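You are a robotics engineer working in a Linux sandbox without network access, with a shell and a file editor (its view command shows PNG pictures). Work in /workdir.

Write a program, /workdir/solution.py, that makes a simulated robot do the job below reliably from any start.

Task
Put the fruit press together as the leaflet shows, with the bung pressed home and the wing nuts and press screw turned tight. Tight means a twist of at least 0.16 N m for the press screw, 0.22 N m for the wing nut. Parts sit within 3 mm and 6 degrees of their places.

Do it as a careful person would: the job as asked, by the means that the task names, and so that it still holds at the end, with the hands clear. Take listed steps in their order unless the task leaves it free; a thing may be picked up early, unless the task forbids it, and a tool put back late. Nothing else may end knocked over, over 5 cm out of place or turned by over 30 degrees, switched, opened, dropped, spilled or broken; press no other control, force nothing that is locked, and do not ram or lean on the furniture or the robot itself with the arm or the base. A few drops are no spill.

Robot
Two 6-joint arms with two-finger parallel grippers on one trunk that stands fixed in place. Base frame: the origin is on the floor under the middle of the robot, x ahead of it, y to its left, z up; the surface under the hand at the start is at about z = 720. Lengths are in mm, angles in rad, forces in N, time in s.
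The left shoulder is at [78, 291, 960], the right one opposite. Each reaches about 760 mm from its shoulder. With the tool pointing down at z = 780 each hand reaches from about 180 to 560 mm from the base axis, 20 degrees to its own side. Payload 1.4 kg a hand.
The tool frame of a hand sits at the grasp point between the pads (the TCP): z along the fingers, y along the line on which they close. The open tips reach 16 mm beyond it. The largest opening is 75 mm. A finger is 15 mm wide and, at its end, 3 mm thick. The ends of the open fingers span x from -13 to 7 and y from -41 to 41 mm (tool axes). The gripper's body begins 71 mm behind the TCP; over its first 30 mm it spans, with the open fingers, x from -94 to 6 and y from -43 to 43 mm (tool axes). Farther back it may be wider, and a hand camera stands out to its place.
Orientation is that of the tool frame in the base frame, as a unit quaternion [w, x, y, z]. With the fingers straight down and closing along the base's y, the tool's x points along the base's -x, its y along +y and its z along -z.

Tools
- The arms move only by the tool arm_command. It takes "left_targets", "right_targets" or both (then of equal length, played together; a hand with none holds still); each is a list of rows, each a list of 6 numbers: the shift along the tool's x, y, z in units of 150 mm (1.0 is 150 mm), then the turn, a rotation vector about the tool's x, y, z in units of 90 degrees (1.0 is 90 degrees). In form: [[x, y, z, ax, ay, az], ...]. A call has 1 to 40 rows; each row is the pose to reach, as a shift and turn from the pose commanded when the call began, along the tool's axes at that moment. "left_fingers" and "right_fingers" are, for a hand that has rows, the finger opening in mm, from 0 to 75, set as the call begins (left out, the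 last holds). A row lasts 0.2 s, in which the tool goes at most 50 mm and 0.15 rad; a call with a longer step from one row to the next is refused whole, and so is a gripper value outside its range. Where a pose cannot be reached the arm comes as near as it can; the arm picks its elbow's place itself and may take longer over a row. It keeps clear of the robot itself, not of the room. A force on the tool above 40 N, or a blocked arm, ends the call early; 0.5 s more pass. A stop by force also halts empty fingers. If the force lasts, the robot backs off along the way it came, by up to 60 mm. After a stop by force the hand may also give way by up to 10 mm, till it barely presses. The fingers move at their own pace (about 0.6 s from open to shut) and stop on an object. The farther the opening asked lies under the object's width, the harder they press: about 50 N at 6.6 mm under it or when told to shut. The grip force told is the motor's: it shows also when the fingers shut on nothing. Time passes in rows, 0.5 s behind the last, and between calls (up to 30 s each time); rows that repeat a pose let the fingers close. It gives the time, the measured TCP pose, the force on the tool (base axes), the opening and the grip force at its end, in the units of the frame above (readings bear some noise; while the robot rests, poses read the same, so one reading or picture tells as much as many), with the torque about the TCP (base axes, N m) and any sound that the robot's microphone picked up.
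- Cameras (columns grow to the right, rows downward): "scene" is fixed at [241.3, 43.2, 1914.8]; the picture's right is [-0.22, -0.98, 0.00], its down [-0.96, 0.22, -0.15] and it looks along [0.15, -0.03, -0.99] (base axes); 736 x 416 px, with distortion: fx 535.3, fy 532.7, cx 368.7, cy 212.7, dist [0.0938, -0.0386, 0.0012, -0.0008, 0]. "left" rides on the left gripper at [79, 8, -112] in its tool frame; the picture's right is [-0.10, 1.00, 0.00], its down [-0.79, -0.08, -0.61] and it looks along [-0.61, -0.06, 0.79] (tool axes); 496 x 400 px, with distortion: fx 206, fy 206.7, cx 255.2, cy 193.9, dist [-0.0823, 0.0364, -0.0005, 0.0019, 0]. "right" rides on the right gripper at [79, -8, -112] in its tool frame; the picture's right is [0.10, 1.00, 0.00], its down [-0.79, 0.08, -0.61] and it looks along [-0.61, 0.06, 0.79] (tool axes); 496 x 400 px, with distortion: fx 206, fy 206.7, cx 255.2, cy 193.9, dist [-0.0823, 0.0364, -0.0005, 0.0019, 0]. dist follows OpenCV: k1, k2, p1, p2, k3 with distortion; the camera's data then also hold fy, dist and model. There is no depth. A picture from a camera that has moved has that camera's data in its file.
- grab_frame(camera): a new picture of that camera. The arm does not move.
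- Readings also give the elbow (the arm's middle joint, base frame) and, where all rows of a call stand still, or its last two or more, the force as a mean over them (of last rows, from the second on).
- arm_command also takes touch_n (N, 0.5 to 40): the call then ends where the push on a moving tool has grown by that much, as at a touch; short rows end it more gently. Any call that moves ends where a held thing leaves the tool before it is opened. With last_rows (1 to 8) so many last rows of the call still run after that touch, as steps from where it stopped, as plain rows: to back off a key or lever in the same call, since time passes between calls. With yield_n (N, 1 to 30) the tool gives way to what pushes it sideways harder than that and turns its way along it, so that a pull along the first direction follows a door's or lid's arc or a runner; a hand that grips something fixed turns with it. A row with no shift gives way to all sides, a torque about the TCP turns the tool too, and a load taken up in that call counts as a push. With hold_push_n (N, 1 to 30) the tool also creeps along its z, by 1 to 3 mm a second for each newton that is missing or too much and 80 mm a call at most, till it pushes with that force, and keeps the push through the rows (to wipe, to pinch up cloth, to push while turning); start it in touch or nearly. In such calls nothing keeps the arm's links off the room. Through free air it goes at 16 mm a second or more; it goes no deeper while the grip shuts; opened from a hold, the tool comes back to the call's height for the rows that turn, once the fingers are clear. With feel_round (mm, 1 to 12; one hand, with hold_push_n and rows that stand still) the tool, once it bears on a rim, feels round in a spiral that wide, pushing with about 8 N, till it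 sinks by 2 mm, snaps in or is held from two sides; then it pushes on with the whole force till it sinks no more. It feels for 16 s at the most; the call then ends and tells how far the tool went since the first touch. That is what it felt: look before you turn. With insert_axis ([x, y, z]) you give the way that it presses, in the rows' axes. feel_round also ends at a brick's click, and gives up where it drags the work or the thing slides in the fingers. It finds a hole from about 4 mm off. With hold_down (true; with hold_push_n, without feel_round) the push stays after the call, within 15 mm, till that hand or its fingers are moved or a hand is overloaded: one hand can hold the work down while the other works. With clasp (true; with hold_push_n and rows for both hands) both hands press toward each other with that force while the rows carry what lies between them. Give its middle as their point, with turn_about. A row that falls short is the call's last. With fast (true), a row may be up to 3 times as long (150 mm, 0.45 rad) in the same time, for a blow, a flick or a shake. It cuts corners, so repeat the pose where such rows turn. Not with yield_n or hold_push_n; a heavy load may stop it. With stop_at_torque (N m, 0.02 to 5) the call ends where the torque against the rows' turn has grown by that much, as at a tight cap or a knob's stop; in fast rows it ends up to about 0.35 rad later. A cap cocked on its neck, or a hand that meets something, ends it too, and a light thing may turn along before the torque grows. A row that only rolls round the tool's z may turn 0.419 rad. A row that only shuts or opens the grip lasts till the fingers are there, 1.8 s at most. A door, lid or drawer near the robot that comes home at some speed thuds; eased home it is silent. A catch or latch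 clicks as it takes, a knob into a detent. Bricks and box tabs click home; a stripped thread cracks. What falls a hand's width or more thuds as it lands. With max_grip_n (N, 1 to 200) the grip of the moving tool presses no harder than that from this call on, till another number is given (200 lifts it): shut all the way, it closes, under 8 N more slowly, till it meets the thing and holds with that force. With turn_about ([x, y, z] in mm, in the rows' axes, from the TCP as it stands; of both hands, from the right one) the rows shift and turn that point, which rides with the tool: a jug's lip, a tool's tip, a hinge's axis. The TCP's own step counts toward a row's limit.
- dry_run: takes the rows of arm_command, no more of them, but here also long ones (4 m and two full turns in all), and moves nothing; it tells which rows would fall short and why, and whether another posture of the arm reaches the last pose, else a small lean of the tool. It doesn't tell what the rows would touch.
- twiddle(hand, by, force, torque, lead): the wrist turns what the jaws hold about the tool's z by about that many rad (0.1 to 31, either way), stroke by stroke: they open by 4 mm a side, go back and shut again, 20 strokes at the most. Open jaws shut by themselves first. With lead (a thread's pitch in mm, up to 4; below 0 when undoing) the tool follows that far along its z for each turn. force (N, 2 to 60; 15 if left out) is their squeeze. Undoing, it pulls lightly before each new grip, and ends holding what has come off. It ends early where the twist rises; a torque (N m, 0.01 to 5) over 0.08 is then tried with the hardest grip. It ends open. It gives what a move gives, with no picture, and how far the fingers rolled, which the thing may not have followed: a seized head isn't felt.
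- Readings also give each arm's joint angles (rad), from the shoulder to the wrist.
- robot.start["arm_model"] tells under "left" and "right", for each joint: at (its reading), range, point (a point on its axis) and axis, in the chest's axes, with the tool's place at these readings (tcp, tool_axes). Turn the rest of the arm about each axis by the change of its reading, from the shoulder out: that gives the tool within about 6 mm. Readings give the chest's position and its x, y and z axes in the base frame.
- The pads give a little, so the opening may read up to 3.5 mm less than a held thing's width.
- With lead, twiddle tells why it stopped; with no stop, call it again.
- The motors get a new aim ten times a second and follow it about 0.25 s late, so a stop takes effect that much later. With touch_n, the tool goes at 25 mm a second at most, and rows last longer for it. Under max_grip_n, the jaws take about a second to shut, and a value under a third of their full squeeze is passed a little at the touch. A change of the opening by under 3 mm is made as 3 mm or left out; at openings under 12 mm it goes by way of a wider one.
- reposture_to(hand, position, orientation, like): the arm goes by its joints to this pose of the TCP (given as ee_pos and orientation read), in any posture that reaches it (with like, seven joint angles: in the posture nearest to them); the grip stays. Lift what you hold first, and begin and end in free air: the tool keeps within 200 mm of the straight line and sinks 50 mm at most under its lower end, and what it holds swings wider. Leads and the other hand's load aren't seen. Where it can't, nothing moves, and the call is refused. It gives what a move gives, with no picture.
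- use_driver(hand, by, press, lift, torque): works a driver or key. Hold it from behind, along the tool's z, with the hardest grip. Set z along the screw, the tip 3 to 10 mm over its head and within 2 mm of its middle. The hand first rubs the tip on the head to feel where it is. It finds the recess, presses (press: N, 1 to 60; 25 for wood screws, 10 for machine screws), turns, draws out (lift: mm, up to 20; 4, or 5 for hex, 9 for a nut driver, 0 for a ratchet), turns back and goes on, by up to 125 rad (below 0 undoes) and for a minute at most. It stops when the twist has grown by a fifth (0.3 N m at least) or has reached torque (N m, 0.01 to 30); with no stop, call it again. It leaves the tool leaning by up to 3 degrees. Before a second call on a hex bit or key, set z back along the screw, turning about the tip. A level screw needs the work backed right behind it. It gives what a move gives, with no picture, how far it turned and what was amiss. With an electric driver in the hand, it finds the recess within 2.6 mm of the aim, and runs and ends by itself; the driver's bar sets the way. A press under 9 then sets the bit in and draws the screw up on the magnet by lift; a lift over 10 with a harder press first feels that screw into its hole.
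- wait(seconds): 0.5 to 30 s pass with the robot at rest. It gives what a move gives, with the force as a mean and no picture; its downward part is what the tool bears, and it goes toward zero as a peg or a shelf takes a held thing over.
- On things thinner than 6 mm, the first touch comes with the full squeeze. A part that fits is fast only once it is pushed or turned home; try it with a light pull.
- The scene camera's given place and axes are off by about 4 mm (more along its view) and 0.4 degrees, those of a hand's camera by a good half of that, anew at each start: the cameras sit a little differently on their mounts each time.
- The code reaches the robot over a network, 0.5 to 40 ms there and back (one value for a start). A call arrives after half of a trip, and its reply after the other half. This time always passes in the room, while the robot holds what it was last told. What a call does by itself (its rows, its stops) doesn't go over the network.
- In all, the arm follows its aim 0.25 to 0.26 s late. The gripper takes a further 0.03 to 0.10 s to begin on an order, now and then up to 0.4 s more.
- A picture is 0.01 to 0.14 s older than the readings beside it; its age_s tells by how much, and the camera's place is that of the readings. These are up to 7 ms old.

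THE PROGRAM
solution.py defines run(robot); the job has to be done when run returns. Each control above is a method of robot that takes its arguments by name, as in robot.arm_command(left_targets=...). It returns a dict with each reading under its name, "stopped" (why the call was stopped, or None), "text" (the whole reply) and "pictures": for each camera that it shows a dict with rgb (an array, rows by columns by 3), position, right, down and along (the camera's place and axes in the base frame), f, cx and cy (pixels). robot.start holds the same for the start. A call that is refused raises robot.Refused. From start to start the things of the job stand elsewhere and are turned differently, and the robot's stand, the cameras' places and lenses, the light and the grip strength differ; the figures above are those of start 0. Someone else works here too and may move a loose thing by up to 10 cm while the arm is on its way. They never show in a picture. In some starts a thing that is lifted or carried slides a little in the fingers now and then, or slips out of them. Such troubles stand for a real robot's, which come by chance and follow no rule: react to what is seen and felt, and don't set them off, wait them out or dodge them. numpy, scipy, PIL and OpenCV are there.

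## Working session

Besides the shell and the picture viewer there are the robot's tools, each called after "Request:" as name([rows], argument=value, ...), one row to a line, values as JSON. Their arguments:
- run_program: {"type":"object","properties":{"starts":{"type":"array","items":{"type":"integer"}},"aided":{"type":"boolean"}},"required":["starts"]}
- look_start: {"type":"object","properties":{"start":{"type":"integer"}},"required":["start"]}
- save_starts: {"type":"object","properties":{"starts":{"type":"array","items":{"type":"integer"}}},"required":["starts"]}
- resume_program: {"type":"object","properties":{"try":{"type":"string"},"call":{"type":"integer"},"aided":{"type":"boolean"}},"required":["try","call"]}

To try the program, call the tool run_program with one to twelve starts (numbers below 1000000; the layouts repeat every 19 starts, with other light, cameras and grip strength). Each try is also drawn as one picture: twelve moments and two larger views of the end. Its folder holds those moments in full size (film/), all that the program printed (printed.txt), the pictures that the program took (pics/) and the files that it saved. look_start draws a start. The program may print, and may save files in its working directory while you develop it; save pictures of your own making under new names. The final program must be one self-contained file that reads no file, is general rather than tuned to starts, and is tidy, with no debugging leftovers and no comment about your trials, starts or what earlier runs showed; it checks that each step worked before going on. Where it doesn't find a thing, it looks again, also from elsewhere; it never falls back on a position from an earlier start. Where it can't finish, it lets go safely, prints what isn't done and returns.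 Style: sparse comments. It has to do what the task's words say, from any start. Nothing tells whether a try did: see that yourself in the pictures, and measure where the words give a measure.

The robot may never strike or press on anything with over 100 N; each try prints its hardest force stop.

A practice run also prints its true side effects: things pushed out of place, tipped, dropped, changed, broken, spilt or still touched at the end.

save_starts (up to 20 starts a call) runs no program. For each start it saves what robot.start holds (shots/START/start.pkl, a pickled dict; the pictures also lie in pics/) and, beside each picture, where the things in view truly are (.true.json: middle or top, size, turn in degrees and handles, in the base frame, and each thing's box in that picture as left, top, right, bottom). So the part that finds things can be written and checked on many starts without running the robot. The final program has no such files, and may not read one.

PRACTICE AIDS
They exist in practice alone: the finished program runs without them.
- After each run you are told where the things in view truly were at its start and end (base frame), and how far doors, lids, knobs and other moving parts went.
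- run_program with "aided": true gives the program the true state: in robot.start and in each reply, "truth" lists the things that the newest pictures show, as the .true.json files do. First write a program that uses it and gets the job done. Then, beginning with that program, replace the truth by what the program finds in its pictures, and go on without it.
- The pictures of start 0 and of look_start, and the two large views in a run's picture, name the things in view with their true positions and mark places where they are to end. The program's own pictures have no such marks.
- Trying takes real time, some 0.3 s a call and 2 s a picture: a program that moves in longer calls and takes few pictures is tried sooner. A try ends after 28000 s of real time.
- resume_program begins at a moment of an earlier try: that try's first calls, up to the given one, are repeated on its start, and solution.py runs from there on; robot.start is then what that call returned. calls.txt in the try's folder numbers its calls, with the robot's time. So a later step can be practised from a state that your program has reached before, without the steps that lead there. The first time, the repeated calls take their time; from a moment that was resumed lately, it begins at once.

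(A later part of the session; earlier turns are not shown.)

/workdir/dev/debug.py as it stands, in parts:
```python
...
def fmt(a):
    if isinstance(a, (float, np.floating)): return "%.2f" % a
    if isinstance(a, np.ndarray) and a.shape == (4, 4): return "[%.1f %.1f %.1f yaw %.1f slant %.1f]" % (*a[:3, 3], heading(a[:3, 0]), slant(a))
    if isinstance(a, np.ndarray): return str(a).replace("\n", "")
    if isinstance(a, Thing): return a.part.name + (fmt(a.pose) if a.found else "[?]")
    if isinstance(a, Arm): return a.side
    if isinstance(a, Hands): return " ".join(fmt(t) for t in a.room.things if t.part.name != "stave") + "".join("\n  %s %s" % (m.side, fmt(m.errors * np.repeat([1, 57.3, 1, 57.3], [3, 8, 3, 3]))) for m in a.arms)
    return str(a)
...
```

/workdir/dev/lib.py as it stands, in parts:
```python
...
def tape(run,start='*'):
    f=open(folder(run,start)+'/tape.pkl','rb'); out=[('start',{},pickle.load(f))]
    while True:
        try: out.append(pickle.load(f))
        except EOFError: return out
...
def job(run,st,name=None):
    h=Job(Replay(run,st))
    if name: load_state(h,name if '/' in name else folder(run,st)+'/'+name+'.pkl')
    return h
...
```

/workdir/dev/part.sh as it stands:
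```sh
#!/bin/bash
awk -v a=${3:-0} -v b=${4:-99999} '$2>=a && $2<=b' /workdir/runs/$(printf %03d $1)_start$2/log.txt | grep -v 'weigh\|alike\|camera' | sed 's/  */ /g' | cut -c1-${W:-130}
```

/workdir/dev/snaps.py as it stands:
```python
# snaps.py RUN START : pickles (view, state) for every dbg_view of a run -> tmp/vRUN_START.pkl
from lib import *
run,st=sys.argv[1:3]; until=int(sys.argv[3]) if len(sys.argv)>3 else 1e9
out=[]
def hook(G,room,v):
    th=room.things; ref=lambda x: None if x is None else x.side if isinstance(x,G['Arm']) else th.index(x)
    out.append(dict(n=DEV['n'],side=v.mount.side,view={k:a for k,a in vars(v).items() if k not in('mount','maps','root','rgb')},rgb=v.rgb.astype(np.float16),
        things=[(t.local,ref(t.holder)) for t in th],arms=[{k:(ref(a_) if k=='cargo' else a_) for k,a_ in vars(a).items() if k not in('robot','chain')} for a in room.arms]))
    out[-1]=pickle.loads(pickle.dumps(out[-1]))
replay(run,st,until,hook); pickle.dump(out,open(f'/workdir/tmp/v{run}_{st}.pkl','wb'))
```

```bash
cd /workdir && python3 - <<'EOF'
import sys; sys.path.insert(0,'dev')
from lib import *
h=job(24,18,'/workdir/tmp/survey18.pkl'); print(fmt(h))
EOF
W=170 dev/part.sh 46 8 1250 1500 | head -70
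```

```text
base[495.6 -41.1 719.5 yaw -0.2 slant 0.0] rack[540.0 -296.3 720.6 yaw -0.2 slant 0.0] basket cage[516.7 284.7 719.9 yaw 32.5 slant 0.0] cross beam[366.8 -157.9 720.6 yaw 86.6 slant 0.0] press ram[341.8 141.8 719.9 yaw 2.1 slant 0.0] strainer disc[320.5 337.5 720.5 yaw 0.5 slant 0.0] block[389.5 -371.4 719.5 yaw -0.3 slant 0.0] bung[575.9 -90.1 728.9 yaw 14.3 slant 90.0] leaflet[669.0 146.0 720.0 yaw -2.9 slant 0.0] wing nut[451.4 75.6 728.6 yaw -29.4 slant 90.0] wing nut[312.4 -421.5 728.9 yaw 20.5 slant 90.0] press screw[389.5 -371.4 723.5 yaw 89.7 slant 0.0]
  left [ 6.31  2.34 -1.23  0.07 -0.83  0.08  0.15  0.    1.24 -1.22 -1.8   1.49  1.9   1.95 -0.04 -0.03 -0.03]
  right [26.06  2.   -7.02 -0.49 -1.08  0.32  0.18  0.25  6.42  0.99 -2.38  0.62  0.4  -1.35 -0.18 -0.01 -0.03]
714/144 1251 spot wing nut[374.4 413.5 720.1 yaw 52.6 slant 0.0] 0.59 76 0.38
721/144 1260 at grasp [-1.86 1.14 -0.35]
722/144 1261 gap 39.00 40.00 [-4.71 1.24 -1.07]
725/145 1267 in hand [ 0.8 1.11 0.23 0.2 0.17 -0.77] 0.50 0.42 65
727/146 1269 in hand [ 0.86 0.2 -0.29 0.1 -0.39 -0.31] 0.63 0.52 65
727/146 1269 off [-2.54 -0.63 -3. ]
731/146 1274 settled [-0.28 0.31 0.95]
732/146 1276 down [-5.6 -0.97 -4.37]
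733/146 1284 felt [-6.23 -0.69 -4.84]
734/146 1288 pushed [-6.15 -0.67 -4.87]
736/147 1289 in hand [ 0.3 0.4 -0.73 0.03 -0.38 -0.31] 0.65 0.66 65
741/147 1296 down [-3.29 -0.24 -4.17]
742/147 1304 felt [-5.14 2.66 -4.51]
743/147 1308 pushed [-5.45 0.98 -4.6 ]
745/148 1309 in hand [ 0.44 -0.15 -0.7 -0.23 0.12 0.29] 0.63 0.64 66
749/148 1315 down [-4.36 3.34 -5.72]
750/148 1322 felt [-3.2 3.28 -5.4 ]
751/148 1327 pushed [-4.04 1.35 -5.57]
753/149 1328 in hand [ 0.19 -0.04 -0.98 -0.21 -0.85 0.19] 0.64 0.65 67
758/149 1335 down [-1.94 0.24 -6.23]
759/149 1342 felt [-6.63 2.51 -6.37]
760/149 1347 pushed [-6.79 1.37 -6.48]
762/150 1348 in hand [ 0.95 -0.06 -0.18 -0.09 -0.28 0.18] 0.60 0.54 67
767/150 1355 down [-2.92 1.61 -6.8 ]
768/150 1363 felt [-9.49 2.3 -3.48]
769/150 1367 pushed [-10. -0.44 6.82]
771/150 1369 play [-11.19 -2.88 -9.27]
773/151 1371 in hand [ 0.21 0.18 -0.74 -0.03 -0.91 -0.08] 0.65 0.65 67
777/151 1376 FAILED the wing nut doesn't go in
777/151 1376 plan wing nut 2.89 carries 1 left tilts (hd 104 tilt -32) (hd 104 tilt -33) width 41.00 to [487.8 209.5 897.4 yaw 15.1 slant 0.0]
779/152 1378 in hand [ 0.37 0.4 -0.42 -0.01 0.35 -0.02] 0.63 0.58 68
781/153 1380 in hand [ 0.19 -0.14 -0.48 -0.07 -0.47 0.11] 0.65 0.65 67
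781/153 1380 off [-0.89 1.25 -1.21]
785/153 1384 settled [ 0.49 -0.31 -0.57]
786/153 1386 down [ 0.67 1.05 -7.15]
787/153 1394 felt [0.86 0.02 0.18]
788/153 1398 pushed [1.19 0.03 1.17]
790/154 1400 in hand [ 0.09 0.09 0.22 -0.02 0.17 0.25] 0.65 0.67 66
795/154 1406 down [ 0.67 0.13 -0.91]
796/154 1414 felt [1.08 0.11 1.64]
797/154 1418 pushed [1.33 0.19 1.57]
799/154 1420 play [-0.63 -0.28 0.03]
801/154 1426 home [ 1.74 -0.32 3.06]
805/155 1430 PLACED wing nut[487.6 209.5 898.0 yaw 14.8 slant 0.1] [-0.16 0.02 0.59 -0.09 -0.02 -0.27] 0.71 69
805/155 1430 PLACED wing nut[487.5 209.4 902.7 yaw 14.9 slant 0.3] [-0.33 -0.02 5.29 0.06 -0.31 -0.18] 0.77 68
806/155 1431 STROKE left (hd 105 tilt 5) 40
808/156 1434 gauge wing nut[487.8 209.5 897.6 yaw 14.9 slant 0.0] 0.70 0.14 1
812/156 1439 gap 38.70 [-3.05 1.9 -4.91]
813/156 1441 twist 30.00 0.07 -0.01 38.70
815/156 1442 STROKE left (hd 75 tilt 15) 40
817/157 1444 gauge wing nut[487.8 209.5 897.7 yaw -14.8 slant 0.0] 0.78 0.15 1
821/157 1449 gap 38.70 [-1.78 -0.56 -1.39]
822/157 1455 twist 180.00 0.06 -0.73 38.70
824/157 1457 STROKE left (hd 76 tilt 15) 40
826/158 1463 gauge wing nut[487.8 209.5 897.0 yaw 165.4 slant 0.0] 0.75 0.13 1
830/158 1469 gap 38.70 [-1.95 -0.45 -1.01]
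831/158 1474 twist 180.00 0.06 -0.82 38.70
833/158 1476 STROKE left (hd 76 tilt 15) 40
835/159 1482 gauge wing nut[487.8 209.5 896.5 yaw -13.6 slant 0.0] 0.74 0.14 1
839/159 1488 gap 38.70 [-1.63 -0.52 -0.43]
840/159 1494 twist 180.00 0.07 -0.84 38.70
842/159 1495 STROKE left (hd 77 tilt 15) 40
```

```bash
cd /workdir/dev && cat t31.py; python3 t31.py 46 8 left 722 745; W=170 ./part.sh 46 8 1200 1251 | head
```

```text
from lib import *
run,st,side,a0,a1=int(sys.argv[1]),int(sys.argv[2]),sys.argv[3],int(sys.argv[4]),int(sys.argv[5])
T=tape(run,st); ch=Chain(T[0][2],side); C=ch.fk(np.array(T[0][2][side+'_joint angles'])[JOINTS])
for i,(n,a,r) in enumerate(T):
    if n=='arm_command' and side+'_targets' in a:
        rows=np.array(a[side+'_targets']); C=C@nudge(rows[-1]*np.repeat([150,np.pi/2],3))
    elif n=='reposture_to' and a['hand']==side:
        C=pose(Rotation.from_quat(np.roll(a['orientation'],-1)).as_matrix(),a['position'])
    else: continue
    q=np.array(r[side+'_joint angles'])[JOINTS]
    if a0<=i<=a1: print(i,n[:4],len(rows),r['time'],np.degrees(ch.ik(C)-q).round(1),'q',q.round(2),[k for k in r if not k.startswith(('left','right','chest')) and k not in('time','text','stopped')])
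722 arm_ 2 1261.2 [ 0.2  0.  -0.2 -0.4 -0.1  0.2] q [-0.69  0.65  2.32  0.03  1.08  1.77] []
723 arm_ 12 1264.1 [ 0.3 -1.4 -0.8  0.3  0.1  0.3] q [-0.68  0.22  2.21  0.57  1.08  1.79] []
724 arm_ 12 1267.1 [ 0.1  0.7 -0.7 -0.9 -0.8 -0.5] q [-0.06  0.5   1.48  1.02  1.06  1.74] []
726 arm_ 5 1269.0 [ 0.2  1.2  0.4 -0.4  0.7 -0.7] q [-0.06  0.52  1.53  0.97  1.08  1.72] []
728 arm_ 3 1270.4 [ 0.   0.9 -0.6  0.5 -1.5 -0.5] q [-0.06  0.53  1.53  0.98  1.08  1.71] []
729 arm_ 3 1271.6 [-0.  -1.4 -0.7 -0.7 -1.2  0.3] q [-0.06  0.53  1.52  0.98  1.07  1.73] []
730 arm_ 3 1272.7 [-0.2 -1.4 -1.  -0.8 -0.8 -0.7] q [-0.06  0.53  1.52  0.98  1.07  1.72] []
731 arm_ 3 1273.8 [-0.1 -1.4 -1.  -0.3 -0.5 -0.2] q [-0.06  0.53  1.52  0.98  1.07  1.72] []
732 arm_ 6 1275.6 [-0.2  1.2  0.9 -0.9 -0.6  0.6] q [-0.07  0.53  1.54  0.94  1.05  1.72] []
733 arm_ 37 1283.5 [ 0.6 -1.   1.2  0.1  1.   0.6] q [-0.06  0.52  1.57  0.9   1.05  1.72] []
734 arm_ 18 1287.6 [-0.3 -0.1  1.7  0.2  2.4 -0.6] q [-0.07  0.53  1.54  0.93  1.05  1.72] []
735 arm_ 4 1289.0 [ 0.6 -1.5 -0.7  0.7  0.7  0.3] q [-0.06  0.53  1.5   0.97  1.06  1.72] []
737 arm_ 3 1290.4 [ 0.1 -1.3  0.9  0.  -1.6 -0.6] q [-0.06  0.53  1.51  0.97  1.06  1.71] []
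738 arm_ 3 1291.5 [ 0.1 -0.5  0.9  0.1 -1.2 -0. ] q [-0.07  0.53  1.51  0.97  1.05  1.7 ] []
739 arm_ 3 1292.7 [ 0.  -0.3  0.6 -0.   0.8  0.6] q [-0.07  0.53  1.52  0.97  1.05  1.71] []
740 arm_ 3 1293.8 [ 0.  -0.1  0.5  0.1  0.6 -0.8] q [-0.07  0.53  1.52  0.97  1.06  1.71] []
741 arm_ 6 1295.5 [ 0.6  1.4  1.6 -1.7  1.  -0.1] q [-0.06  0.54  1.53  0.95  1.05  1.7 ] []
742 arm_ 37 1303.5 [ 0.8 -0.8  1.2  0.5  1.6  0.4] q [-0.07  0.52  1.57  0.89  1.03  1.72] []
743 arm_ 18 1307.6 [-0.2  0.4  1.3  1.2  2.8 -0.7] q [-0.07  0.53  1.56  0.91  1.04  1.71] []
744 arm_ 5 1309.1 [ 0.4 -1.1 -1.2  1.   0.7 -0.3] q [-0.06  0.53  1.51  0.96  1.06  1.71] []
690/139 1208 at grasp [ 0.7 -1.02 -0.23]
691/139 1209 gap 31.80 32 [ 0.31 -0.52 -0.44]
694/140 1214 in hand [ 0.26 -0.65 0.09 -0.31 0.06 0.17] 0.67 0.62 99
697/141 1218 in hand [ 0.05 0.18 -0.11 -0.02 0.09 -0.15] 0.73 0.62 99
697/141 1218 off [-3.45 1.25 0.22]
701/141 1223 settled [-1.35 0.56 -1.89]
702/141 1225 lower 21.89 [ -4.04 1.4 -33.71] [ 2.6 -0.5 1. ]
703/141 1229 wiggle [ -2.38 1.25 -33. ] [ 3.3 -1.9 0.7]
704/141 1233 wiggle [ 0.21 -1.55 -24.17] [ 2.5 -2.3 -1.8]
705/141 1235 lower 4.17 [-0.56 -0.07 -2.03] [ 0.2 0. -1.4]
```

```bash
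cd /workdir && cat dev/ov.py; python3 dev/ov.py 46 8 2 0.55 146 147 153 155
```

```text
import sys,cv2,glob,numpy as np
# ov.py RUN START cols scale n1 n2 ...  (optional crop via env C=x0,y0,x1,y1 in picture px)
import os
d=glob.glob('/workdir/runs/%03d_start%s'%(int(sys.argv[1]),sys.argv[2]))[0]; cols=int(sys.argv[3]); sc=float(sys.argv[4]); ims=[]
for n in sys.argv[5:]:
    a=cv2.imread(d+'/o%03d.jpg'%int(n))
    if os.environ.get('C'): x0,y0,x1,y1=[3*int(v) for v in os.environ['C'].split(',')]; a=a[y0:y1,x0:x1].copy(); cv2.putText(a,n,(3,30),0,1,(0,255,255),2)
    ims.append(cv2.resize(a,None,fx=sc/3,fy=sc/3,interpolation=cv2.INTER_AREA))
h=max(i.shape[0] for i in ims); w=max(i.shape[1] for i in ims); ims=[np.pad(i,((0,h-i.shape[0]),(0,w-i.shape[1]),(0,0))) for i in ims]
while len(ims)%cols: ims.append(ims[0]*0)
cv2.imwrite('/workdir/tmp/a.png',np.vstack([np.hstack(ims[i:i+cols]) for i in range(0,len(ims),cols)]))
```

View /workdir/tmp/a.png

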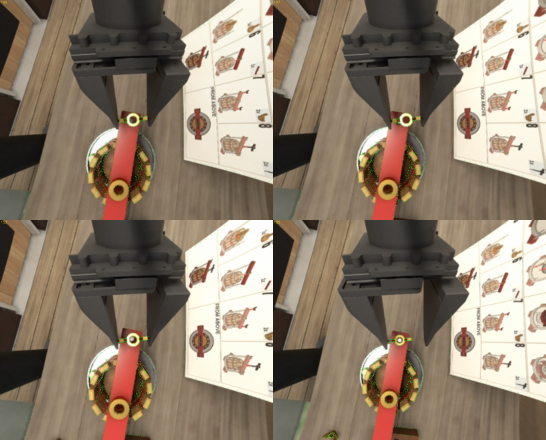

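```bash
cd /workdir && C=190,170,310,290 python3 dev/ov.py 46 8 3 4 146 147 150 153 154 155
```

```text
(no output)
```

View /workdir/tmp/a.png

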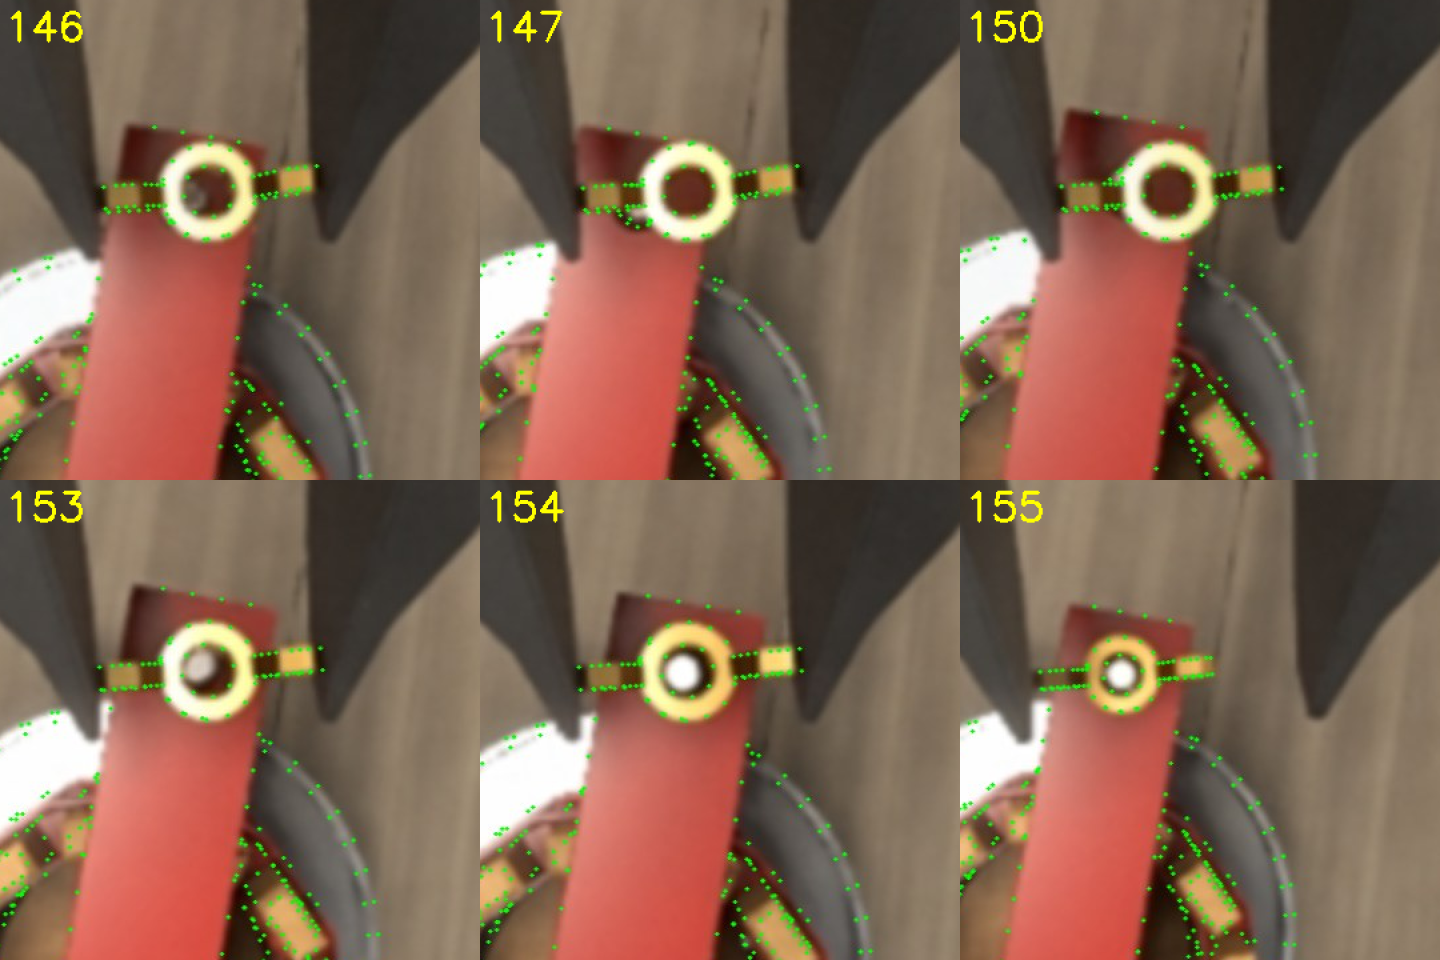

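```bash
cd /workdir && for d in runs/044_start15 runs/046_start8 runs/046_start12 runs/046_start14; do echo == $d; grep -E "plan (wing nut|press screw|bung)|settled|  down|  felt|  pushed|  home|  play|FAILED" $d/log.txt | awk '/plan (wing|press screw|bung)/{p=1} /plan (stave|cross|press ram|strainer|basket)/{p=0} p' | sed -E 's/^[0-9]+\/[0-9]+ //; s/ +/ /g; s/carries//; s/tilts//' | awk '{ if ($2=="plan"||$2=="FAILED") printf "\n%s\n", substr($0,1,130); else if ($2=="down"||$2=="pushed"||$2=="home") {$1=""; printf "%s", $0}}' | cut -c1-330; echo; done
```

```text
== runs/044_start15

41 plan bung 7.85  2 left  (hd -3 tilt 50) (hd 60 tilt 50) width 18 to [372.1 196.3 729.0 yaw 60.0 slant 90.0]

92 plan bung 4.04  1 left  (hd 60 tilt -25) (hd -0 tilt 65) width 18 to [419.2 101.7 738.7 yaw -0.3 slant 0.0]
 down [-1.34 -0.88 0.32] pushed [-0.14 -0.3 3.18] home [-0.52 0.42 3.8 ]
705 FAILED the stave doesn't go in

793 FAILED the stave went astray

958 plan wing nut 3.53  1 right  (hd 47 tilt -5) (hd 45 tilt 55) width 40.00 to [460.0 -330.0 724.2 yaw 135.0 slant 30.0]

991 plan wing nut 3.18  1 right  (hd 19 tilt 35) (hd -90 tilt -35) width 40.00 to [360.0 -330.0 722.9 yaw 180.0 slant 20.0]

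1058 plan wing nut 3.18  1 right  (hd 45 tilt 55) (hd 45 tilt 55) width 40.00 to [496.1 201.3 896.9 yaw 134.7 slant 0.0]
 down [-1.45 -2.59 -2.81] pushed [-1.54 -3.14 -2.05] down [-0.07 0.24 -0.9 ] pushed [-1.15 -1.96 -0.17] down [-0.3 0.8 -1.42] pushed [0.49 1.86 8.68] home [1.17 1.5 9.05]
1430 plan wing nut 2.48  1 right  (hd -90 tilt 25) (hd 45 tilt 25) width 40.00 to [495.2 1.3 896.9 yaw -45.3 slant 0.0]
 down [-0.13 0.08 6.13] pushed [0.24 0.35 7.82] home [0.45 0.29 7.56]
1806 plan press screw 2.17  1 right  (hd 90 tilt 45) (hd 45 tilt 45) width 21.60 to [495.6 101.3 863.4 yaw 44.7 slant 0.0]
 down [-1.35 0.35 1.6 ] pushed [ 0.74 1.93 14.55] home [ 0.08 2.33 39.03]

== runs/046_start8

39 plan bung 2.99  1 left  (hd -135 tilt -5) (hd 45 tilt -5) width 34.27 to [387.3 -84.0 729.0 yaw 28.8 slant 90.0]

105 plan bung 5.49  1 right  (hd 120 tilt -25) (hd 0 tilt 65) width 18 to [411.5 109.4 739.2 yaw 0.1 slant 0.0]
 down [-0.11 -1.38 0.34] pushed [-0.74 -0.61 3.1 ] home [-0.43 -0.61 3.57]
952 plan wing nut 4.34  1 left  (hd -173 tilt -5) (hd -45 tilt 55) width 40.00 to [380.0 410.0 724.2 yaw 45.0 slant 30.0]

988 plan wing nut 4.86  1 right  (hd 83 tilt 40) (hd 37 tilt 40) width 38.92 to [350.3 -108.1 728.4 yaw -79.6 slant 89.2]

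1015 FAILED the arm was stopped

1037 plan wing nut 4.78  1 right  (hd 98 tilt 40) (hd -37 tilt 40) width 23.26 to [334.4 -98.9 728.3 yaw 147.9 slant 89.9]

1082 plan wing nut 4.05  1 left  (hd 53 tilt -20) (hd -14 tilt 51) width 39.60 to [400.0 310.0 722.9 yaw 90.0 slant 20.0]

1121 FAILED the arm was stopped

1151 plan wing nut 3.56  1 right  (hd 42 tilt 40) (hd 135 tilt -30) width 40.00 to [320.0 -110.0 722.9 yaw 45.0 slant 20.0]

1155 FAILED the wing nut lies otherwise

1155 plan wing nut 4.42  1 right  (hd 42 tilt 40) (hd 103 tilt -21) width 39.60 to [340.0 -110.0 724.2 yaw 0.0 slant 30.0]

1240 plan wing nut 2.20  1 left  (hd 135 tilt -30) (hd 105 tilt -30) width 40.00 to [487.8 209.5 897.4 yaw 15.1 slant 0.0]
 down [-5.6 -0.97 -4.37] pushed [-6.15 -0.67 -4.87] down [-3.29 -0.24 -4.17] pushed [-5.45 0.98 -4.6 ] down [-4.36 3.34 -5.72] pushed [-4.04 1.35 -5.57] down [-1.94 0.24 -6.23] pushed [-6.79 1.37 -6.48] down [-2.92 1.61 -6.8 ] pushed [-10. -0.44 6.82]
1376 FAILED the wing nut doesn't go in

1376 plan wing nut 2.89  1 left  (hd 104 tilt -32) (hd 104 tilt -33) width 41.00 to [487.8 209.5 897.4 yaw 15.1 slant 0.0]
 down [ 0.67 1.05 -7.15] pushed [1.19 0.03 1.17] down [ 0.67 0.13 -0.91] pushed [1.33 0.19 1.57] home [ 1.74 -0.32 3.06]
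1689 plan wing nut 2.20  1 left  (hd -90 tilt 35) (hd -90 tilt 35) width 40.00 to [488.0 9.5 897.4 yaw 0.1 slant 0.0]
 down [-1.84 1.18 -3.72] pushed [-6.99 3.01 -4.06] down [-3.35 2.4 -3.8 ] pushed [-6.07 2.93 -3.68] down [-3.28 1.68 -3.72] pushed [-5.8 2.52 -3.95] down [-3.99 1.89 -3.3 ] pushed [-7.23 2.82 -3.65] down [-0.26 0.92 0.56] pushed [-11.41 2.61 -2.47]
1830 FAILED the wing nut doesn't go in

1830 plan wing nut 2.32  1 left  (hd -89 tilt 35) (hd -59 tilt 35) width 40.90 to [488.0 9.5 897.4 yaw 30.1 slant 0.0]
 down [-0.34 0.68 0.59] pushed [-6.57 3.62 -3.87] down [-1.12 0.48 -2.61] pushed [-9.95 6.29 8.31] down [-0.85 1.26 -2.62] pushed [-10.11 5.99 7.06] down [-6.67 2.58 -3.4 ] pushed [-6.7 4.23 -3.74] down [-5.77 4.41 -3.43] pushed [-6.77 4.98 -3.98]
1943 FAILED the wing nut doesn't go in

1943 plan wing nut 2.41  1 left  (hd -59 tilt 39) (hd -29 tilt 39) width 40.90 to [488.0 9.5 897.4 yaw 60.1 slant 0.0]
 down [-1.67 0.14 -1.34] pushed [-5.2 5.12 -3.91] down [-1.28 0.28 6.93] pushed [-0.93 0.02 7.68] home [-0.77 -0.01 7.8 ]
2436 plan press screw 2.35  1 left  (hd -90 tilt 50) (hd 30 tilt 50) width 21.60 to [487.9 109.5 863.9 yaw -149.9 slant 0.0]
 down [-6.16 -0.29 0.57] pushed [-4.99 1.17 0.82] down [-5.41 3.18 -3.16] pushed [-4.93 -1.37 -0.3 ] down [-3.64 1.83 -0.61] pushed [-7.4 -0.91 -0.34] down [-4.74 3.39 0.53] pushed [-0.17 0.85 10.62] down [-6.12 -0.02 -2.62] pushed [ 0.8 -4.04 11.1 ]
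2574 FAILED the press screw doesn't go in

2574 plan press screw 3.01  1 left  (hd 30 tilt 60) (hd -90 tilt 60) width 21.90 to [487.9 109.5 863.9 yaw 90.1 slant 0.0]
 down [-3.03 2.31 -1.81] pushed [-6.96 3.6 -2.26] down [-4.48 2.61 -2.17] pushed [-2.53 -1.45 8.52] down [-2.02 2.74 4.28] pushed [ 1.26 -2.64 15.3 ] home [ 0.9 0.18 34.3 ]

== runs/046_start12

40 plan bung 3.33  1 right  (hd 45 tilt 55) (hd -45 tilt 55) width 19.29 to [330.5 -181.8 729.0 yaw 43.4 slant 90.0]

110 plan bung 3.63  1 right  (hd 132 tilt -25) (hd 0 tilt 65) width 18 to [417.1 13.2 738.8 yaw 0.0 slant 0.0]
 down [-1.35 -0.51 1.05] pushed [0.23 1.53 3.84] home [0.37 1.27 3.97]
963 plan wing nut 5.74  2 right  (hd -87 tilt -5) (hd -0 tilt -5) width 40.00 to [390.5 -190.0 728.4 yaw -90.0 slant 90.0]

1000 plan wing nut 3.13  1 right  (hd -0 tilt 35) (hd 135 tilt -35) width 40.00 to [320.0 -190.0 722.9 yaw 45.0 slant 20.0]

1003 FAILED the wing nut lies otherwise

1003 plan wing nut 4.08  1 right  (hd -0 tilt 40) (hd 121 tilt -31) width 39.60 to [320.0 -190.0 722.9 yaw 45.0 slant 20.0]

1035 plan wing nut 4.98  1 right  (hd -8 tilt 55) (hd -53 tilt 55) width 40.42 to [405.8 -218.8 728.4 yaw -146.6 slant 90.0]

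1080 plan wing nut 4.51  1 right  (hd 126 tilt -10) (hd 58 tilt 51) width 39.60 to [320.0 -10.0 724.2 yaw 135.0 slant 30.0]

1102 FAILED the arm was stopped

1118 plan wing nut 4.24  1 right  (hd 8 tilt 25) (hd 53 tilt 25) width 36.90 to [310.0 -13.2 728.3 yaw 108.0 slant 89.8]

1156 plan wing nut 2.03  1 right  (hd 83 tilt -0) (hd 37 tilt -0) width 22.03 to [394.0 -201.4 728.3 yaw 35.1 slant 89.9]

1192 plan wing nut 7.03  2 right  (hd -32 tilt -0) (hd -0 tilt -0) width 40.00 to [389.5 -210.0 728.4 yaw 90.0 slant 90.0]

1198 FAILED the wing nut is not where it was

1202 plan wing nut 2.32  1 right  (hd 38 tilt 0) (hd 83 tilt 0) width 28.56 to [309.8 -12.4 728.4 yaw 103.1 slant 90.3]

1239 plan wing nut 2.03  1 right  (hd 105 tilt -0) (hd 105 tilt -0) width 21.79 to [389.8 -212.4 728.4 yaw 103.2 slant 90.1]

1277 plan wing nut 4.02  1 right  (hd 26 tilt -5) (hd -58 tilt 56) width 39.60 to [400.0 -210.0 724.2 yaw 45.0 slant 30.0]

1384 plan wing nut 2.30  1 right  (hd -45 tilt 45) (hd 75 tilt 45) width 40.00 to [493.5 113.2 897.0 yaw 165.0 slant 0.0]
 down [ 0. -0.49 1.77] pushed [-0.4 -1.11 7.35] home [-1.47 0.19 7.71]
1795 plan wing nut 2.20  1 right  (hd -50 tilt 40) (hd 90 tilt 40) width 40.00 to [493.5 -86.8 897.0 yaw -180.0 slant 0.0]
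 down [0. 0.25 5.94] pushed [0.18 0.25 6.38] home [0.38 0.26 6.94]
2177 plan press screw 2.16  1 right  (hd -90 tilt 35) (hd 30 tilt 35) width 21.60 to [493.5 13.2 863.5 yaw -150.0 slant 0.0]
 down [0.14 1.27 3.19] pushed [ 0.2 1.7 13.15] home [-1.05 0.87 37.75]

== runs/046_start14

39 plan bung 5.02  1 right  (hd 64 tilt -25) (hd 0 tilt 65) width 18 to [413.3 13.0 739.0 yaw 0.2 slant 0.0]
 down [-0.6 -0.46 0.97] pushed [-0.87 -0.93 3.02] home [-1.17 -0.88 3.41]
897 plan wing nut 3.25  1 left  (hd -72 tilt 40) (hd 90 tilt -30) width 40.00 to [340.0 170.0 722.9 yaw 0.0 slant 20.0]

913 FAILED the wing nut was missed

916 plan wing nut 3.46  1 right  (hd 109 tilt -15) (hd -45 tilt 55) width 40.00 to [400.0 -230.0 722.9 yaw 45.0 slant 20.0]

930 FAILED the wing nut is not where it was

935 plan wing nut 4.16  1 right  (hd 65 tilt -5) (hd 58 tilt 56) width 39.60 to [320.0 -210.0 724.2 yaw 135.0 slant 30.0]

956 FAILED the arm was stopped

973 plan wing nut 3.40  1 right  (hd -22 tilt 35) (hd -68 tilt 35) width 22.15 to [329.5 -205.5 728.4 yaw -64.8 slant 90.1]

1008 plan wing nut 6.24  1 right  (hd 15 tilt 25) (hd 122 tilt -36) width 39.60 to [400.0 -230.0 724.2 yaw 45.0 slant 30.0]

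1008 plan wing nut 6.24  1 right  (hd 15 tilt 25) (hd 122 tilt -36) width 39.60 to [400.0 -230.0 724.2 yaw 45.0 slant 30.0]

1008 plan wing nut 6.24  1 right  (hd 15 tilt 25) (hd 122 tilt -36) width 39.60 to [400.0 -230.0 724.2 yaw 45.0 slant 30.0]

1049 plan wing nut 6.24  1 right  (hd 15 tilt 25) (hd 122 tilt -36) width 39.60 to [400.0 -230.0 724.2 yaw 45.0 slant 30.0]

1086 plan wing nut 4.68  1 right  (hd 8 tilt 30) (hd 8 tilt 30) width 32.70 to [332.0 -123.2 728.4 yaw 49.4 slant 90.0]

1123 plan wing nut 4.11  1 right  (hd -82 tilt -10) (hd -32 tilt 51) width 39.60 to [340.0 -130.0 724.2 yaw 45.0 slant 30.0]

1198 plan wing nut 2.29  1 right  (hd -45 tilt 45) (hd 60 tilt 45) width 40.00 to [489.3 113.4 897.2 yaw 150.2 slant 0.0]
 down [-2.76 -1.05 -4.2 ] pushed [-1.69 -2.02 -3.23] down [-1.74 -3.74 -3.86] pushed [-0.09 -1.51 -3.05] down [-2.56 -2.04 -3.93] pushed [ 0.21 -2.53 -2.97] down [-2.15 -1.75 -4.09] pushed [-1.61 -2.15 -3.15] down [ 2.01 -0.63 -1.67] pushed [0.7 0.34 8.39] home [0.61 0.7 9.86]
1725 plan wing nut 2.50  1 right  (hd 135 tilt -30) (hd -90 tilt -30) width 40.00 to [490.1 -86.6 897.2 yaw -179.8 slant 0.0]
 down [-1.1 -1.65 -5.15] pushed [-2.2 -0.75 -4.92] down [ 0.22 -2.81 -4.25] pushed [-2. -1.5 -5.27] down [-0.1 -1.27 -4.91] pushed [-0.02 -1.65 -5.45] down [ 0.52 0.41 -5.03] pushed [0.95 1.26 3.64] home [0.94 1.41 3.94]
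2186 plan press screw 2.52  1 right  (hd -90 tilt 40) (hd 15 tilt 40) width 21.60 to [489.7 13.4 863.7 yaw -164.8 slant 0.0]
 down [-1.96 -1.17 1.54] pushed [ 2.51 -1.1 14.07] home [-0.02 -0.91 37.85]
```

```bash
cd /workdir; W=220 dev/part.sh 46 8 1082 1152; cd dev; python3 t31.py 46 8 left 630 668
```

```text
616/128 1082 try wing nut[337.8 -96.7 728.5 yaw 143.2 slant 89.8] 0.70
616/128 1082 FIND wing nut[337.8 -96.7 728.5 yaw 143.2 slant 89.8]
616/128 1082 plan wing nut 4.05 carries 1 left tilts (hd 53 tilt -20) (hd -14 tilt 51) width 39.60 to [400.0 310.0 722.9 yaw 90.0 slant 20.0]
619/129 1092 spot wing nut[337.6 -98.9 728.5 yaw 142.9 slant 89.8] 0.62 79 0.55
621/130 1094 spot wing nut[336.1 -99.2 728.7 yaw 141.9 slant 89.8] 0.64 78 0.53
628/130 1103 at grasp [ 2.02 2.81 -1.53]
629/130 1104 on table [ 2.03 2.64 -0.32] 2.35
631/130 1106 gap 37.90 39.60 [ 4.01 3.18 -1.5 ]
634/131 1114 in hand [ 0.48 -0.77 0.32 0.1 -6.25 -0.08] 0.61 0.64 67
635/131 1117 settled [2.6 1.14 3.41]
637/131 1119 STOPPED stopped in row 1 (left hand): the held thing left the tool; the commanded pose is now the measured one []
639/131 1121 FAILED the arm was stopped
647/132 1137 try wing nut[322.3 -119.5 728.4 yaw -46.0 slant 90.0] 0.67
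647/132 1137 FIND? wing nut[322.3 -119.5 728.4 yaw -46.0 slant 90.0]
649/133 1140 try wing nut[323.2 -118.1 728.3 yaw -47.8 slant 90.0] 0.74
649/133 1140 FIND wing nut[323.2 -118.1 728.3 yaw -47.8 slant 90.0]
654/133 1151 resync left [[ 0.66 0.33 0.09 -0.81 -0.54 0.36] [ 0.41 0.63 -0.34 -0.22 -0.44 0.63] [ 0.91 0.51 -0.03 -0.65 -0.47 0.68] [ 0.53 0.06 0.19 -0.44 -0.73 0.8 ]]
654/133 1151 plan wing nut 3.56 carries 1 right tilts (hd 42 tilt 40) (hd 135 tilt -30) width 40.00 to [320.0 -110.0 722.9 yaw 45.0 slant 20.0]
630 arm_ 1 1105.6 [-1.2  2.4 -0.9 -1.   2.3 -0.6] q [0.73 1.07 1.28 0.75 1.23 1.58] []
631 arm_ 2 1106.5 [-0.9  0.2 -0.2  0.3  0.7  0. ] q [0.74 1.07 1.28 0.75 1.23 1.58] []
632 arm_ 11 1109.3 [-0.6 -1.2 -1.5  0.9  0.6 -0.4] q [0.73 0.86 1.16 1.1  1.23 1.57] []
633 arm_ 20 1113.8 [-1.  -1.6  0.1 -0.1 -0.3 -1.4] q [-0.18 -0.05  2.58 -0.2   1.2  -0.26] []
635 arm_ 13 1117.3 [-0.4  0.1 -1.2  0.2  1.2 -1.7] q [-0.16  0.49  2.61 -0.68  1.25 -0.29] []
636 arm_ 4 1118.7 [-0.9  0.3 -0.9  0.9  0.2 -1.7] q [-0.16  0.53  2.6  -0.73  1.23 -0.3 ] []
637 arm_ 2 1119.0 [-0.6 -0.6 -0.2  0.7  0.5 -0.4] q [-0.16  0.54  2.6  -0.73  1.23 -0.3 ] ['stopped in row 1 (left hand)']
639 repo 2 1120.8 [ 0.1 -0.1  0.   0.   0.   0. ] q [-0.16  0.54  2.6  -0.73  1.23 -0.3 ] []
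640 arm_ 12 1123.7 [-0.  -1.1 -1.   0.6  0.9  0. ] q [-0.16 -0.04  2.45  0.    1.24 -0.3 ] []
641 arm_ 18 1127.9 [ 0.2  0.8 -0.4 -0.9 -0.9  0.6] q [0.7  0.88 1.17 1.08 1.12 1.54] []
642 arm_ 16 1131.6 [ 0.2  2.3  0.5 -1.7  0.3  0.3] q [0.7  1.08 1.29 0.75 1.1  1.55] []
643 arm_ 2 1132.5 [-0.2 -0.3 -0.3  0.5  0.4 -0.2] q [0.69 1.08 1.29 0.76 1.1  1.55] []
644 arm_ 1 1133.5 [-0.2 -0.3 -0.4  0.4  0.4 -0.3] q [0.69 1.08 1.29 0.76 1.1  1.55] []
645 arm_ 5 1135.0 [-0.3 -1.9 -0.8  0.4  0.6 -0.5] q [0.68 1.03 1.28 0.82 1.1  1.54] []
646 arm_ 8 1137.1 [-0.2 -1.9 -0.5  0.2  0.7 -0.4] q [0.68 0.86 1.14 1.13 1.1  1.54] []
648 arm_ 7 1139.8 [ 0.5 -1.5 -1.2  0.7  0.7  0.5] q [0.86 0.85 1.03 1.23 1.51 1.86] []
650 arm_ 21 1144.8 [-0.3 -1.1  0.8  0.5 -0.3 -0.9] q [-0.86  0.09  1.59  1.4   1.54 -0.67] []
651 arm_ 5 1146.3 [ 0.3 -0.8  0.6  0.4  0.8  0.5] q [-0.81  0.04  1.64  1.46  1.6  -0.63] []
652 arm_ 5 1147.8 [-0.4  1.2 -1.7 -0.2 -0.7 -0.4] q [-0.92  0.13  1.55  1.35  1.5  -0.74] []
653 arm_ 5 1149.3 [ 0.7 -0.7  0.5  0.6  0.8  0.9] q [-0.82  0.03  1.64  1.46  1.6  -0.63] []
654 arm_ 5 1150.9 [-0.3  0.6 -1.1 -0.4 -1.  -0.3] q [-0.92  0.14  1.54  1.35  1.5  -0.74] []
```

```bash
cd /workdir/dev; python3 t31.py 46 8 left 530 630 | cut -c1-110; python3 - <<'EOF'
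from lib import *
T=tape(46,8)
for i,(n,a,r) in enumerate(T):
    if r.get('stopped'):
        for j in range(i-1,i+5): print(j,T[j][0],[k for k in T[j][1] if 'targets' in k],T[j][2].get('left_joint angles'),T[j][2].get('left_ee_pos'),T[j][2].get('right_joint angles'),T[j][2].get('right_ee_pos'))
        print(T[i][2]['text'][:400]); print(T[i+2][2]['text'][:300])
EOF
```

```text
530 arm_ 3 935.3 [-0.1  1.  -0.2 -0.5 -1.1 -0.1] q [ 0.4   0.74  1.33  0.78  1.38 -0.67] []
531 arm_ 3 936.4 [-0.1  0.3 -0.4 -0.3 -0.9 -0. ] q [ 0.4   0.74  1.33  0.78  1.37 -0.67] []
532 arm_ 4 937.7 [ 0.5  1.2  0.  -0.6  0.8  0.4] q [ 0.41  0.74  1.34  0.76  1.38 -0.67] []
533 arm_ 3 938.9 [ 0.1  0.2 -0.1 -0.6 -1.2  0.2] q [ 0.41  0.74  1.34  0.76  1.38 -0.66] []
534 arm_ 2 939.8 [ 0.1 -0.2 -0.4  0.1  0.1  0.2] q [ 0.4   0.74  1.34  0.76  1.38 -0.67] []
536 arm_ 2 941.0 [ 0.  -0.2 -0.5  0.1 -0.2  0.1] q [ 0.4   0.74  1.34  0.76  1.38 -0.67] []
537 arm_ 3 942.1 [-0.  -2.1 -0.5 -0.2 -0.7  0.6] q [ 0.4   0.74  1.34  0.76  1.37 -0.66] []
538 arm_ 3 943.3 [-0.  -1.3 -0.5 -0.2 -0.4 -0.4] q [ 0.4   0.74  1.34  0.76  1.37 -0.67] []
539 arm_ 4 944.6 [ 0.4  1.  -1.6  0.4  0.8  0.6] q [ 0.41  0.75  1.33  0.77  1.38 -0.66] []
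540 arm_ 3 945.7 [ 0.   0.3 -1.1 -0.9 -1.   0.3] q [ 0.41  0.74  1.33  0.76  1.38 -0.66] []
541 arm_ 3 946.9 [-0.  -0.1 -0.8  0.8 -0.9  0.2] q [ 0.4   0.74  1.33  0.77  1.38 -0.66] []
542 arm_ 2 947.8 [-0.  -0.2 -0.4  0.1 -0.   0.1] q [ 0.4   0.74  1.33  0.77  1.38 -0.66] []
544 arm_ 7 950.0 [-0.3 -1.4 -1.5  0.8  0.  -0.3] q [ 0.4   0.71  1.25  0.89  1.38 -0.66] []
546 arm_ 6 952.1 [-0.5  1.5 -1.8  1.1 -0.1 -0.4] q [ 0.4   0.7   1.05  1.09  1.38 -0.67] []
547 arm_ 20 957.2 [ 0.2  1.6 -0.5  0.1  0.8 -0.7] q [ 1.15  0.79  1.18  1.14  1.67 -1.93] []
549 arm_ 8 959.5 [ 0.3  1.6  0.2 -0.4  0.8 -0.4] q [ 1.15  0.96  1.3   0.88  1.67 -1.93] []
551 arm_ 3 960.8 [ 0.1 -1.1  0.2 -0.5 -0.6  0.6] q [ 1.15  0.91  1.38  0.79  1.66 -1.93] []
552 arm_ 3 962.1 [-0.2  1.7 -0.2 -0.1  0.8  0. ] q [ 1.15  0.92  1.38  0.78  1.67 -1.92] []
553 arm_ 6 963.8 [-0.6  1.6 -0.1 -0.5 -0.9 -0.6] q [ 1.15  0.97  1.4   0.73  1.66 -1.93] []
554 arm_ 3 964.9 [-0.2  0.8 -0.  -1.2  1.1 -0.2] q [ 1.15  0.97  1.4   0.73  1.66 -1.93] []
555 arm_ 3 966.1 [-0.1  0.4 -0.3 -1.2  1.1 -0.1] q [ 1.15  0.97  1.4   0.73  1.66 -1.93] []
556 arm_ 3 967.2 [-0.6  2.4 -0.9 -0.9 -1.1 -0.5] q [ 1.15  0.97  1.39  0.73  1.66 -1.93] []
557 arm_ 1 968.6 [-0.6  2.2 -0.5 -1.2 -1.1 -0.6] q [ 1.15  0.97  1.39  0.74  1.66 -1.93] []
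558 arm_ 2 969.5 [-0.2  0.1 -0.4  0.1 -0.2  0. ] q [ 1.15  0.97  1.38  0.74  1.66 -1.93] []
559 arm_ 11 972.3 [-0.2 -1.2 -2.   1.   0.2 -0.3] q [ 1.14  0.77  1.22  1.1   1.66 -1.94] []
560 arm_ 24 977.8 [ 0.1  0.4  0.6 -1.3 -1.2  1.4] q [-0.65  0.25  2.15  0.55  0.64 -1.4 ] []
562 arm_ 13 981.0 [-0.1  1.   0.5 -1.1 -1.6  0.1] q [-0.66  0.62  2.26  0.08  0.63 -1.41] []
563 arm_ 5 982.5 [ 0.   1.2  0.3 -0.6 -0.9  0.6] q [-0.66  0.65  2.26  0.04  0.62 -1.4 ] []
564 arm_ 2 983.5 [ 0.1 -0.  -0.3 -0.1 -0.3  0.4] q [-0.66  0.65  2.26  0.04  0.62 -1.4 ] []
565 arm_ 1 984.4 [-0.  -0.  -0.3 -0.1 -0.3  0.4] q [-0.65  0.65  2.26  0.04  0.62 -1.4 ] []
566 arm_ 7 986.3 [ 0.4 -1.3 -0.9  0.8  0.1  0.5] q [-0.65  0.55  2.26  0.14  0.62 -1.38] []
567 arm_ 8 988.5 [ 0.4 -1.1 -1.2  1.   0.8 -0.2] q [-0.64  0.25  2.14  0.54  0.62 -1.39] []
568 arm_ 13 994.5 [-0.2 -1.  -1.1  0.8  0.8  0.7] q [-0.85  0.09  1.59  1.38  1.52 -0.66] []
618 arm_ 23 1091.9 [-0.5  1.5 -0.8 -0.6 -0.   0.5] q [0.74 0.9  1.07 1.17 1.21 1.6 ] []
620 arm_ 8 1094.3 [-1.1  1.4  0.7 -0.7  2.  -0.7] q [0.73 1.06 1.2  0.89 1.21 1.6 ] []
622 arm_ 3 1095.7 [-1.  -1.2  0.7 -0.6  1.8 -0.5] q [0.73 1.   1.28 0.81 1.22 1.58] []
623 arm_ 3 1096.8 [-1.1  1.8  0.2  0.2  1.9 -0.2] q [0.73 1.01 1.29 0.79 1.22 1.58] []
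624 arm_ 3 1097.9 [-1.2  1.7  0.   1.2  1.8 -0.2] q [0.73 1.01 1.29 0.8  1.23 1.58] []
625 arm_ 3 1099.0 [-1.3  1.4 -0.1  0.3  1.7  0. ] q [0.73 1.02 1.29 0.8  1.23 1.58] []
626 arm_ 6 1100.8 [-1.3  1.8 -0.9 -0.3  1.7  0.1] q [0.73 1.07 1.29 0.74 1.23 1.59] []
627 arm_ 3 1101.9 [-1.4  1.8 -0.5 -0.1  1.  -0.9] q [0.73 1.07 1.29 0.74 1.23 1.58] []
628 arm_ 3 1103.0 [-1.4  1.8 -0.3  0.1  0.9 -0.8] q [0.73 1.07 1.29 0.74 1.23 1.58] []
629 arm_ 3 1104.2 [-1.3  2.4 -0.9 -0.7  2.2 -0.8] q [0.73 1.07 1.29 0.74 1.23 1.58] []
630 arm_ 1 1105.6 [-1.2  2.4 -0.9 -1.   2.3 -0.6] q [0.73 1.07 1.28 0.75 1.23 1.58] []
579 arm_command ['right_targets'] [-0.852, 0.089, 0.0, 1.587, 1.386, 1.518, -0.66] [229.2, 521.2, 1013.4] [0.408, 0.99, 0.0, 1.464, 0.225, 1.0, -0.859] [513.2, -36.6, 733.7]
580 arm_command ['right_targets'] [-0.852, 0.089, 0.0, 1.587, 1.386, 1.518, -0.66] [229.2, 521.3, 1013.5] [0.4, 0.894, 0.0, 1.443, 0.339, 0.997, -0.866] [517.1, -39.5, 778.5]
581 wait [] [-0.852, 0.091, 0.0, 1.587, 1.386, 1.517, -0.661] [229.7, 521.0, 1013.1] [0.401, 0.894, 0.0, 1.445, 0.34, 0.998, -0.866] [516.1, -39.3, 778.2]
582 reposture_to [] [-0.852, 0.091, 0.0, 1.587, 1.386, 1.517, -0.661] [229.7, 521.0, 1013.1] [0.401, 0.894, 0.0, 1.445, 0.34, 0.998, -0.864] [515.9, -39.0, 778.2]
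583 arm_command ['right_targets'] [-0.852, 0.091, 0.0, 1.587, 1.386, 1.517, -0.661] [229.7, 521.0, 1013.2] [0.394, 0.752, 0.0, 1.312, 0.614, 0.99, -0.873] [518.2, -40.8, 869.3]
584 grab_frame [] None None None None
time: 1013.3
left_ee_pos: [229.2, 521.3, 1013.5]
left_orientation: [0.047, -0.095, 0.994, 0.008]
left_contact_force: [0.6, 0.1, -0.8]
left_ft_torque: [0.0, -0.01, -0.02]
left_finger_gap: 51.8
left_gripper_force: 0.1
left_joint angles: [-0.852, 0.089, 0.0, 1.587, 1.386, 1.518, -0.66]
left_elbow: [88.9, 332.9, 1222.8]
right_ee_pos: [517.1, -39.5, 778.5]
right_orientation: [0.278, -0.604, 0.714, 0.21
time: 1015.0
left_ee_pos: [229.7, 521.0, 1013.1]
left_orientation: [0.048, -0.093, 0.994, 0.007]
left_contact_force: [0.5, 0.1, -0.5]
left_ft_torque: [0.01, 0.01, -0.01]
left_finger_gap: 51.8
left_gripper_force: 0.1
left_joint angles: [-0.852, 0.091, 0.0, 1.587, 1.386, 1.517, -0.661]
left_elbow: [88
636 arm_command ['left_targets'] [-0.157, 0.532, 0.0, 2.599, -0.73, 1.234, -0.295] [406.0, 311.6, 740.5] [-0.85, 0.086, 0.0, 1.593, 1.382, 1.522, -0.67] [228.5, -521.1, 1012.5]
637 arm_command ['left_targets'] [-0.157, 0.538, 0.0, 2.597, -0.73, 1.234, -0.295] [405.8, 311.3, 739.4] [-0.85, 0.086, 0.0, 1.593, 1.382, 1.522, -0.67] [228.5, -521.2, 1012.5]
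638 wait [] [-0.157, 0.538, 0.0, 2.597, -0.728, 1.234, -0.295] [405.8, 311.6, 739.6] [-0.85, 0.087, 0.0, 1.593, 1.382, 1.52, -0.67] [229.0, -521.0, 1012.4]
639 reposture_to [] [-0.159, 0.538, 0.0, 2.597, -0.728, 1.234, -0.295] [405.8, 311.8, 739.6] [-0.85, 0.087, 0.0, 1.593, 1.382, 1.52, -0.67] [228.9, -521.0, 1012.4]
640 arm_command ['left_targets'] [-0.164, -0.037, 0.0, 2.452, 0.003, 1.237, -0.295] [404.3, 313.8, 876.2] [-0.85, 0.087, 0.0, 1.593, 1.382, 1.52, -0.67] [228.9, -521.0, 1012.4]
641 arm_command ['left_targets'] [0.696, 0.876, 0.0, 1.166, 1.075, 1.122, 1.543] [350.5, -88.7, 866.4] [-0.85, 0.087, 0.0, 1.593, 1.382, 1.52, -0.67] [228.9, -521.0, 1012.3]
time: 1119.0
left_ee_pos: [405.8, 311.3, 739.4]
left_orientation: [0.38, 0.124, 0.914, -0.073]
left_contact_force: [-0.7, 0.8, 1.5]
left_ft_torque: [0.0, 0.04, 0.03]
left_finger_gap: 28.1
left_gripper_force: 0.1
left_joint angles: [-0.157, 0.538, 0.0, 2.597, -0.73, 1.234, -0.295]
left_elbow: [212.9, 323.9, 1187.0]
right_ee_pos: [228.5, -521.2, 1012.5]
right_orientation: [0.046, 0.089, 0.995, -0.00
time: 1120.8
left_ee_pos: [405.8, 311.8, 739.6]
left_orientation: [0.381, 0.123, 0.914, -0.073]
left_contact_force: [-0.5, 1.5, -0.6]
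left_ft_torque: [-0.01, -0.04, -0.02]
left_finger_gap: 15.0
left_gripper_force: 56.8
left_joint angles: [-0.159, 0.538, 0.0, 2.597, -0.728, 1.234, -0.295]
left_elbow:
```

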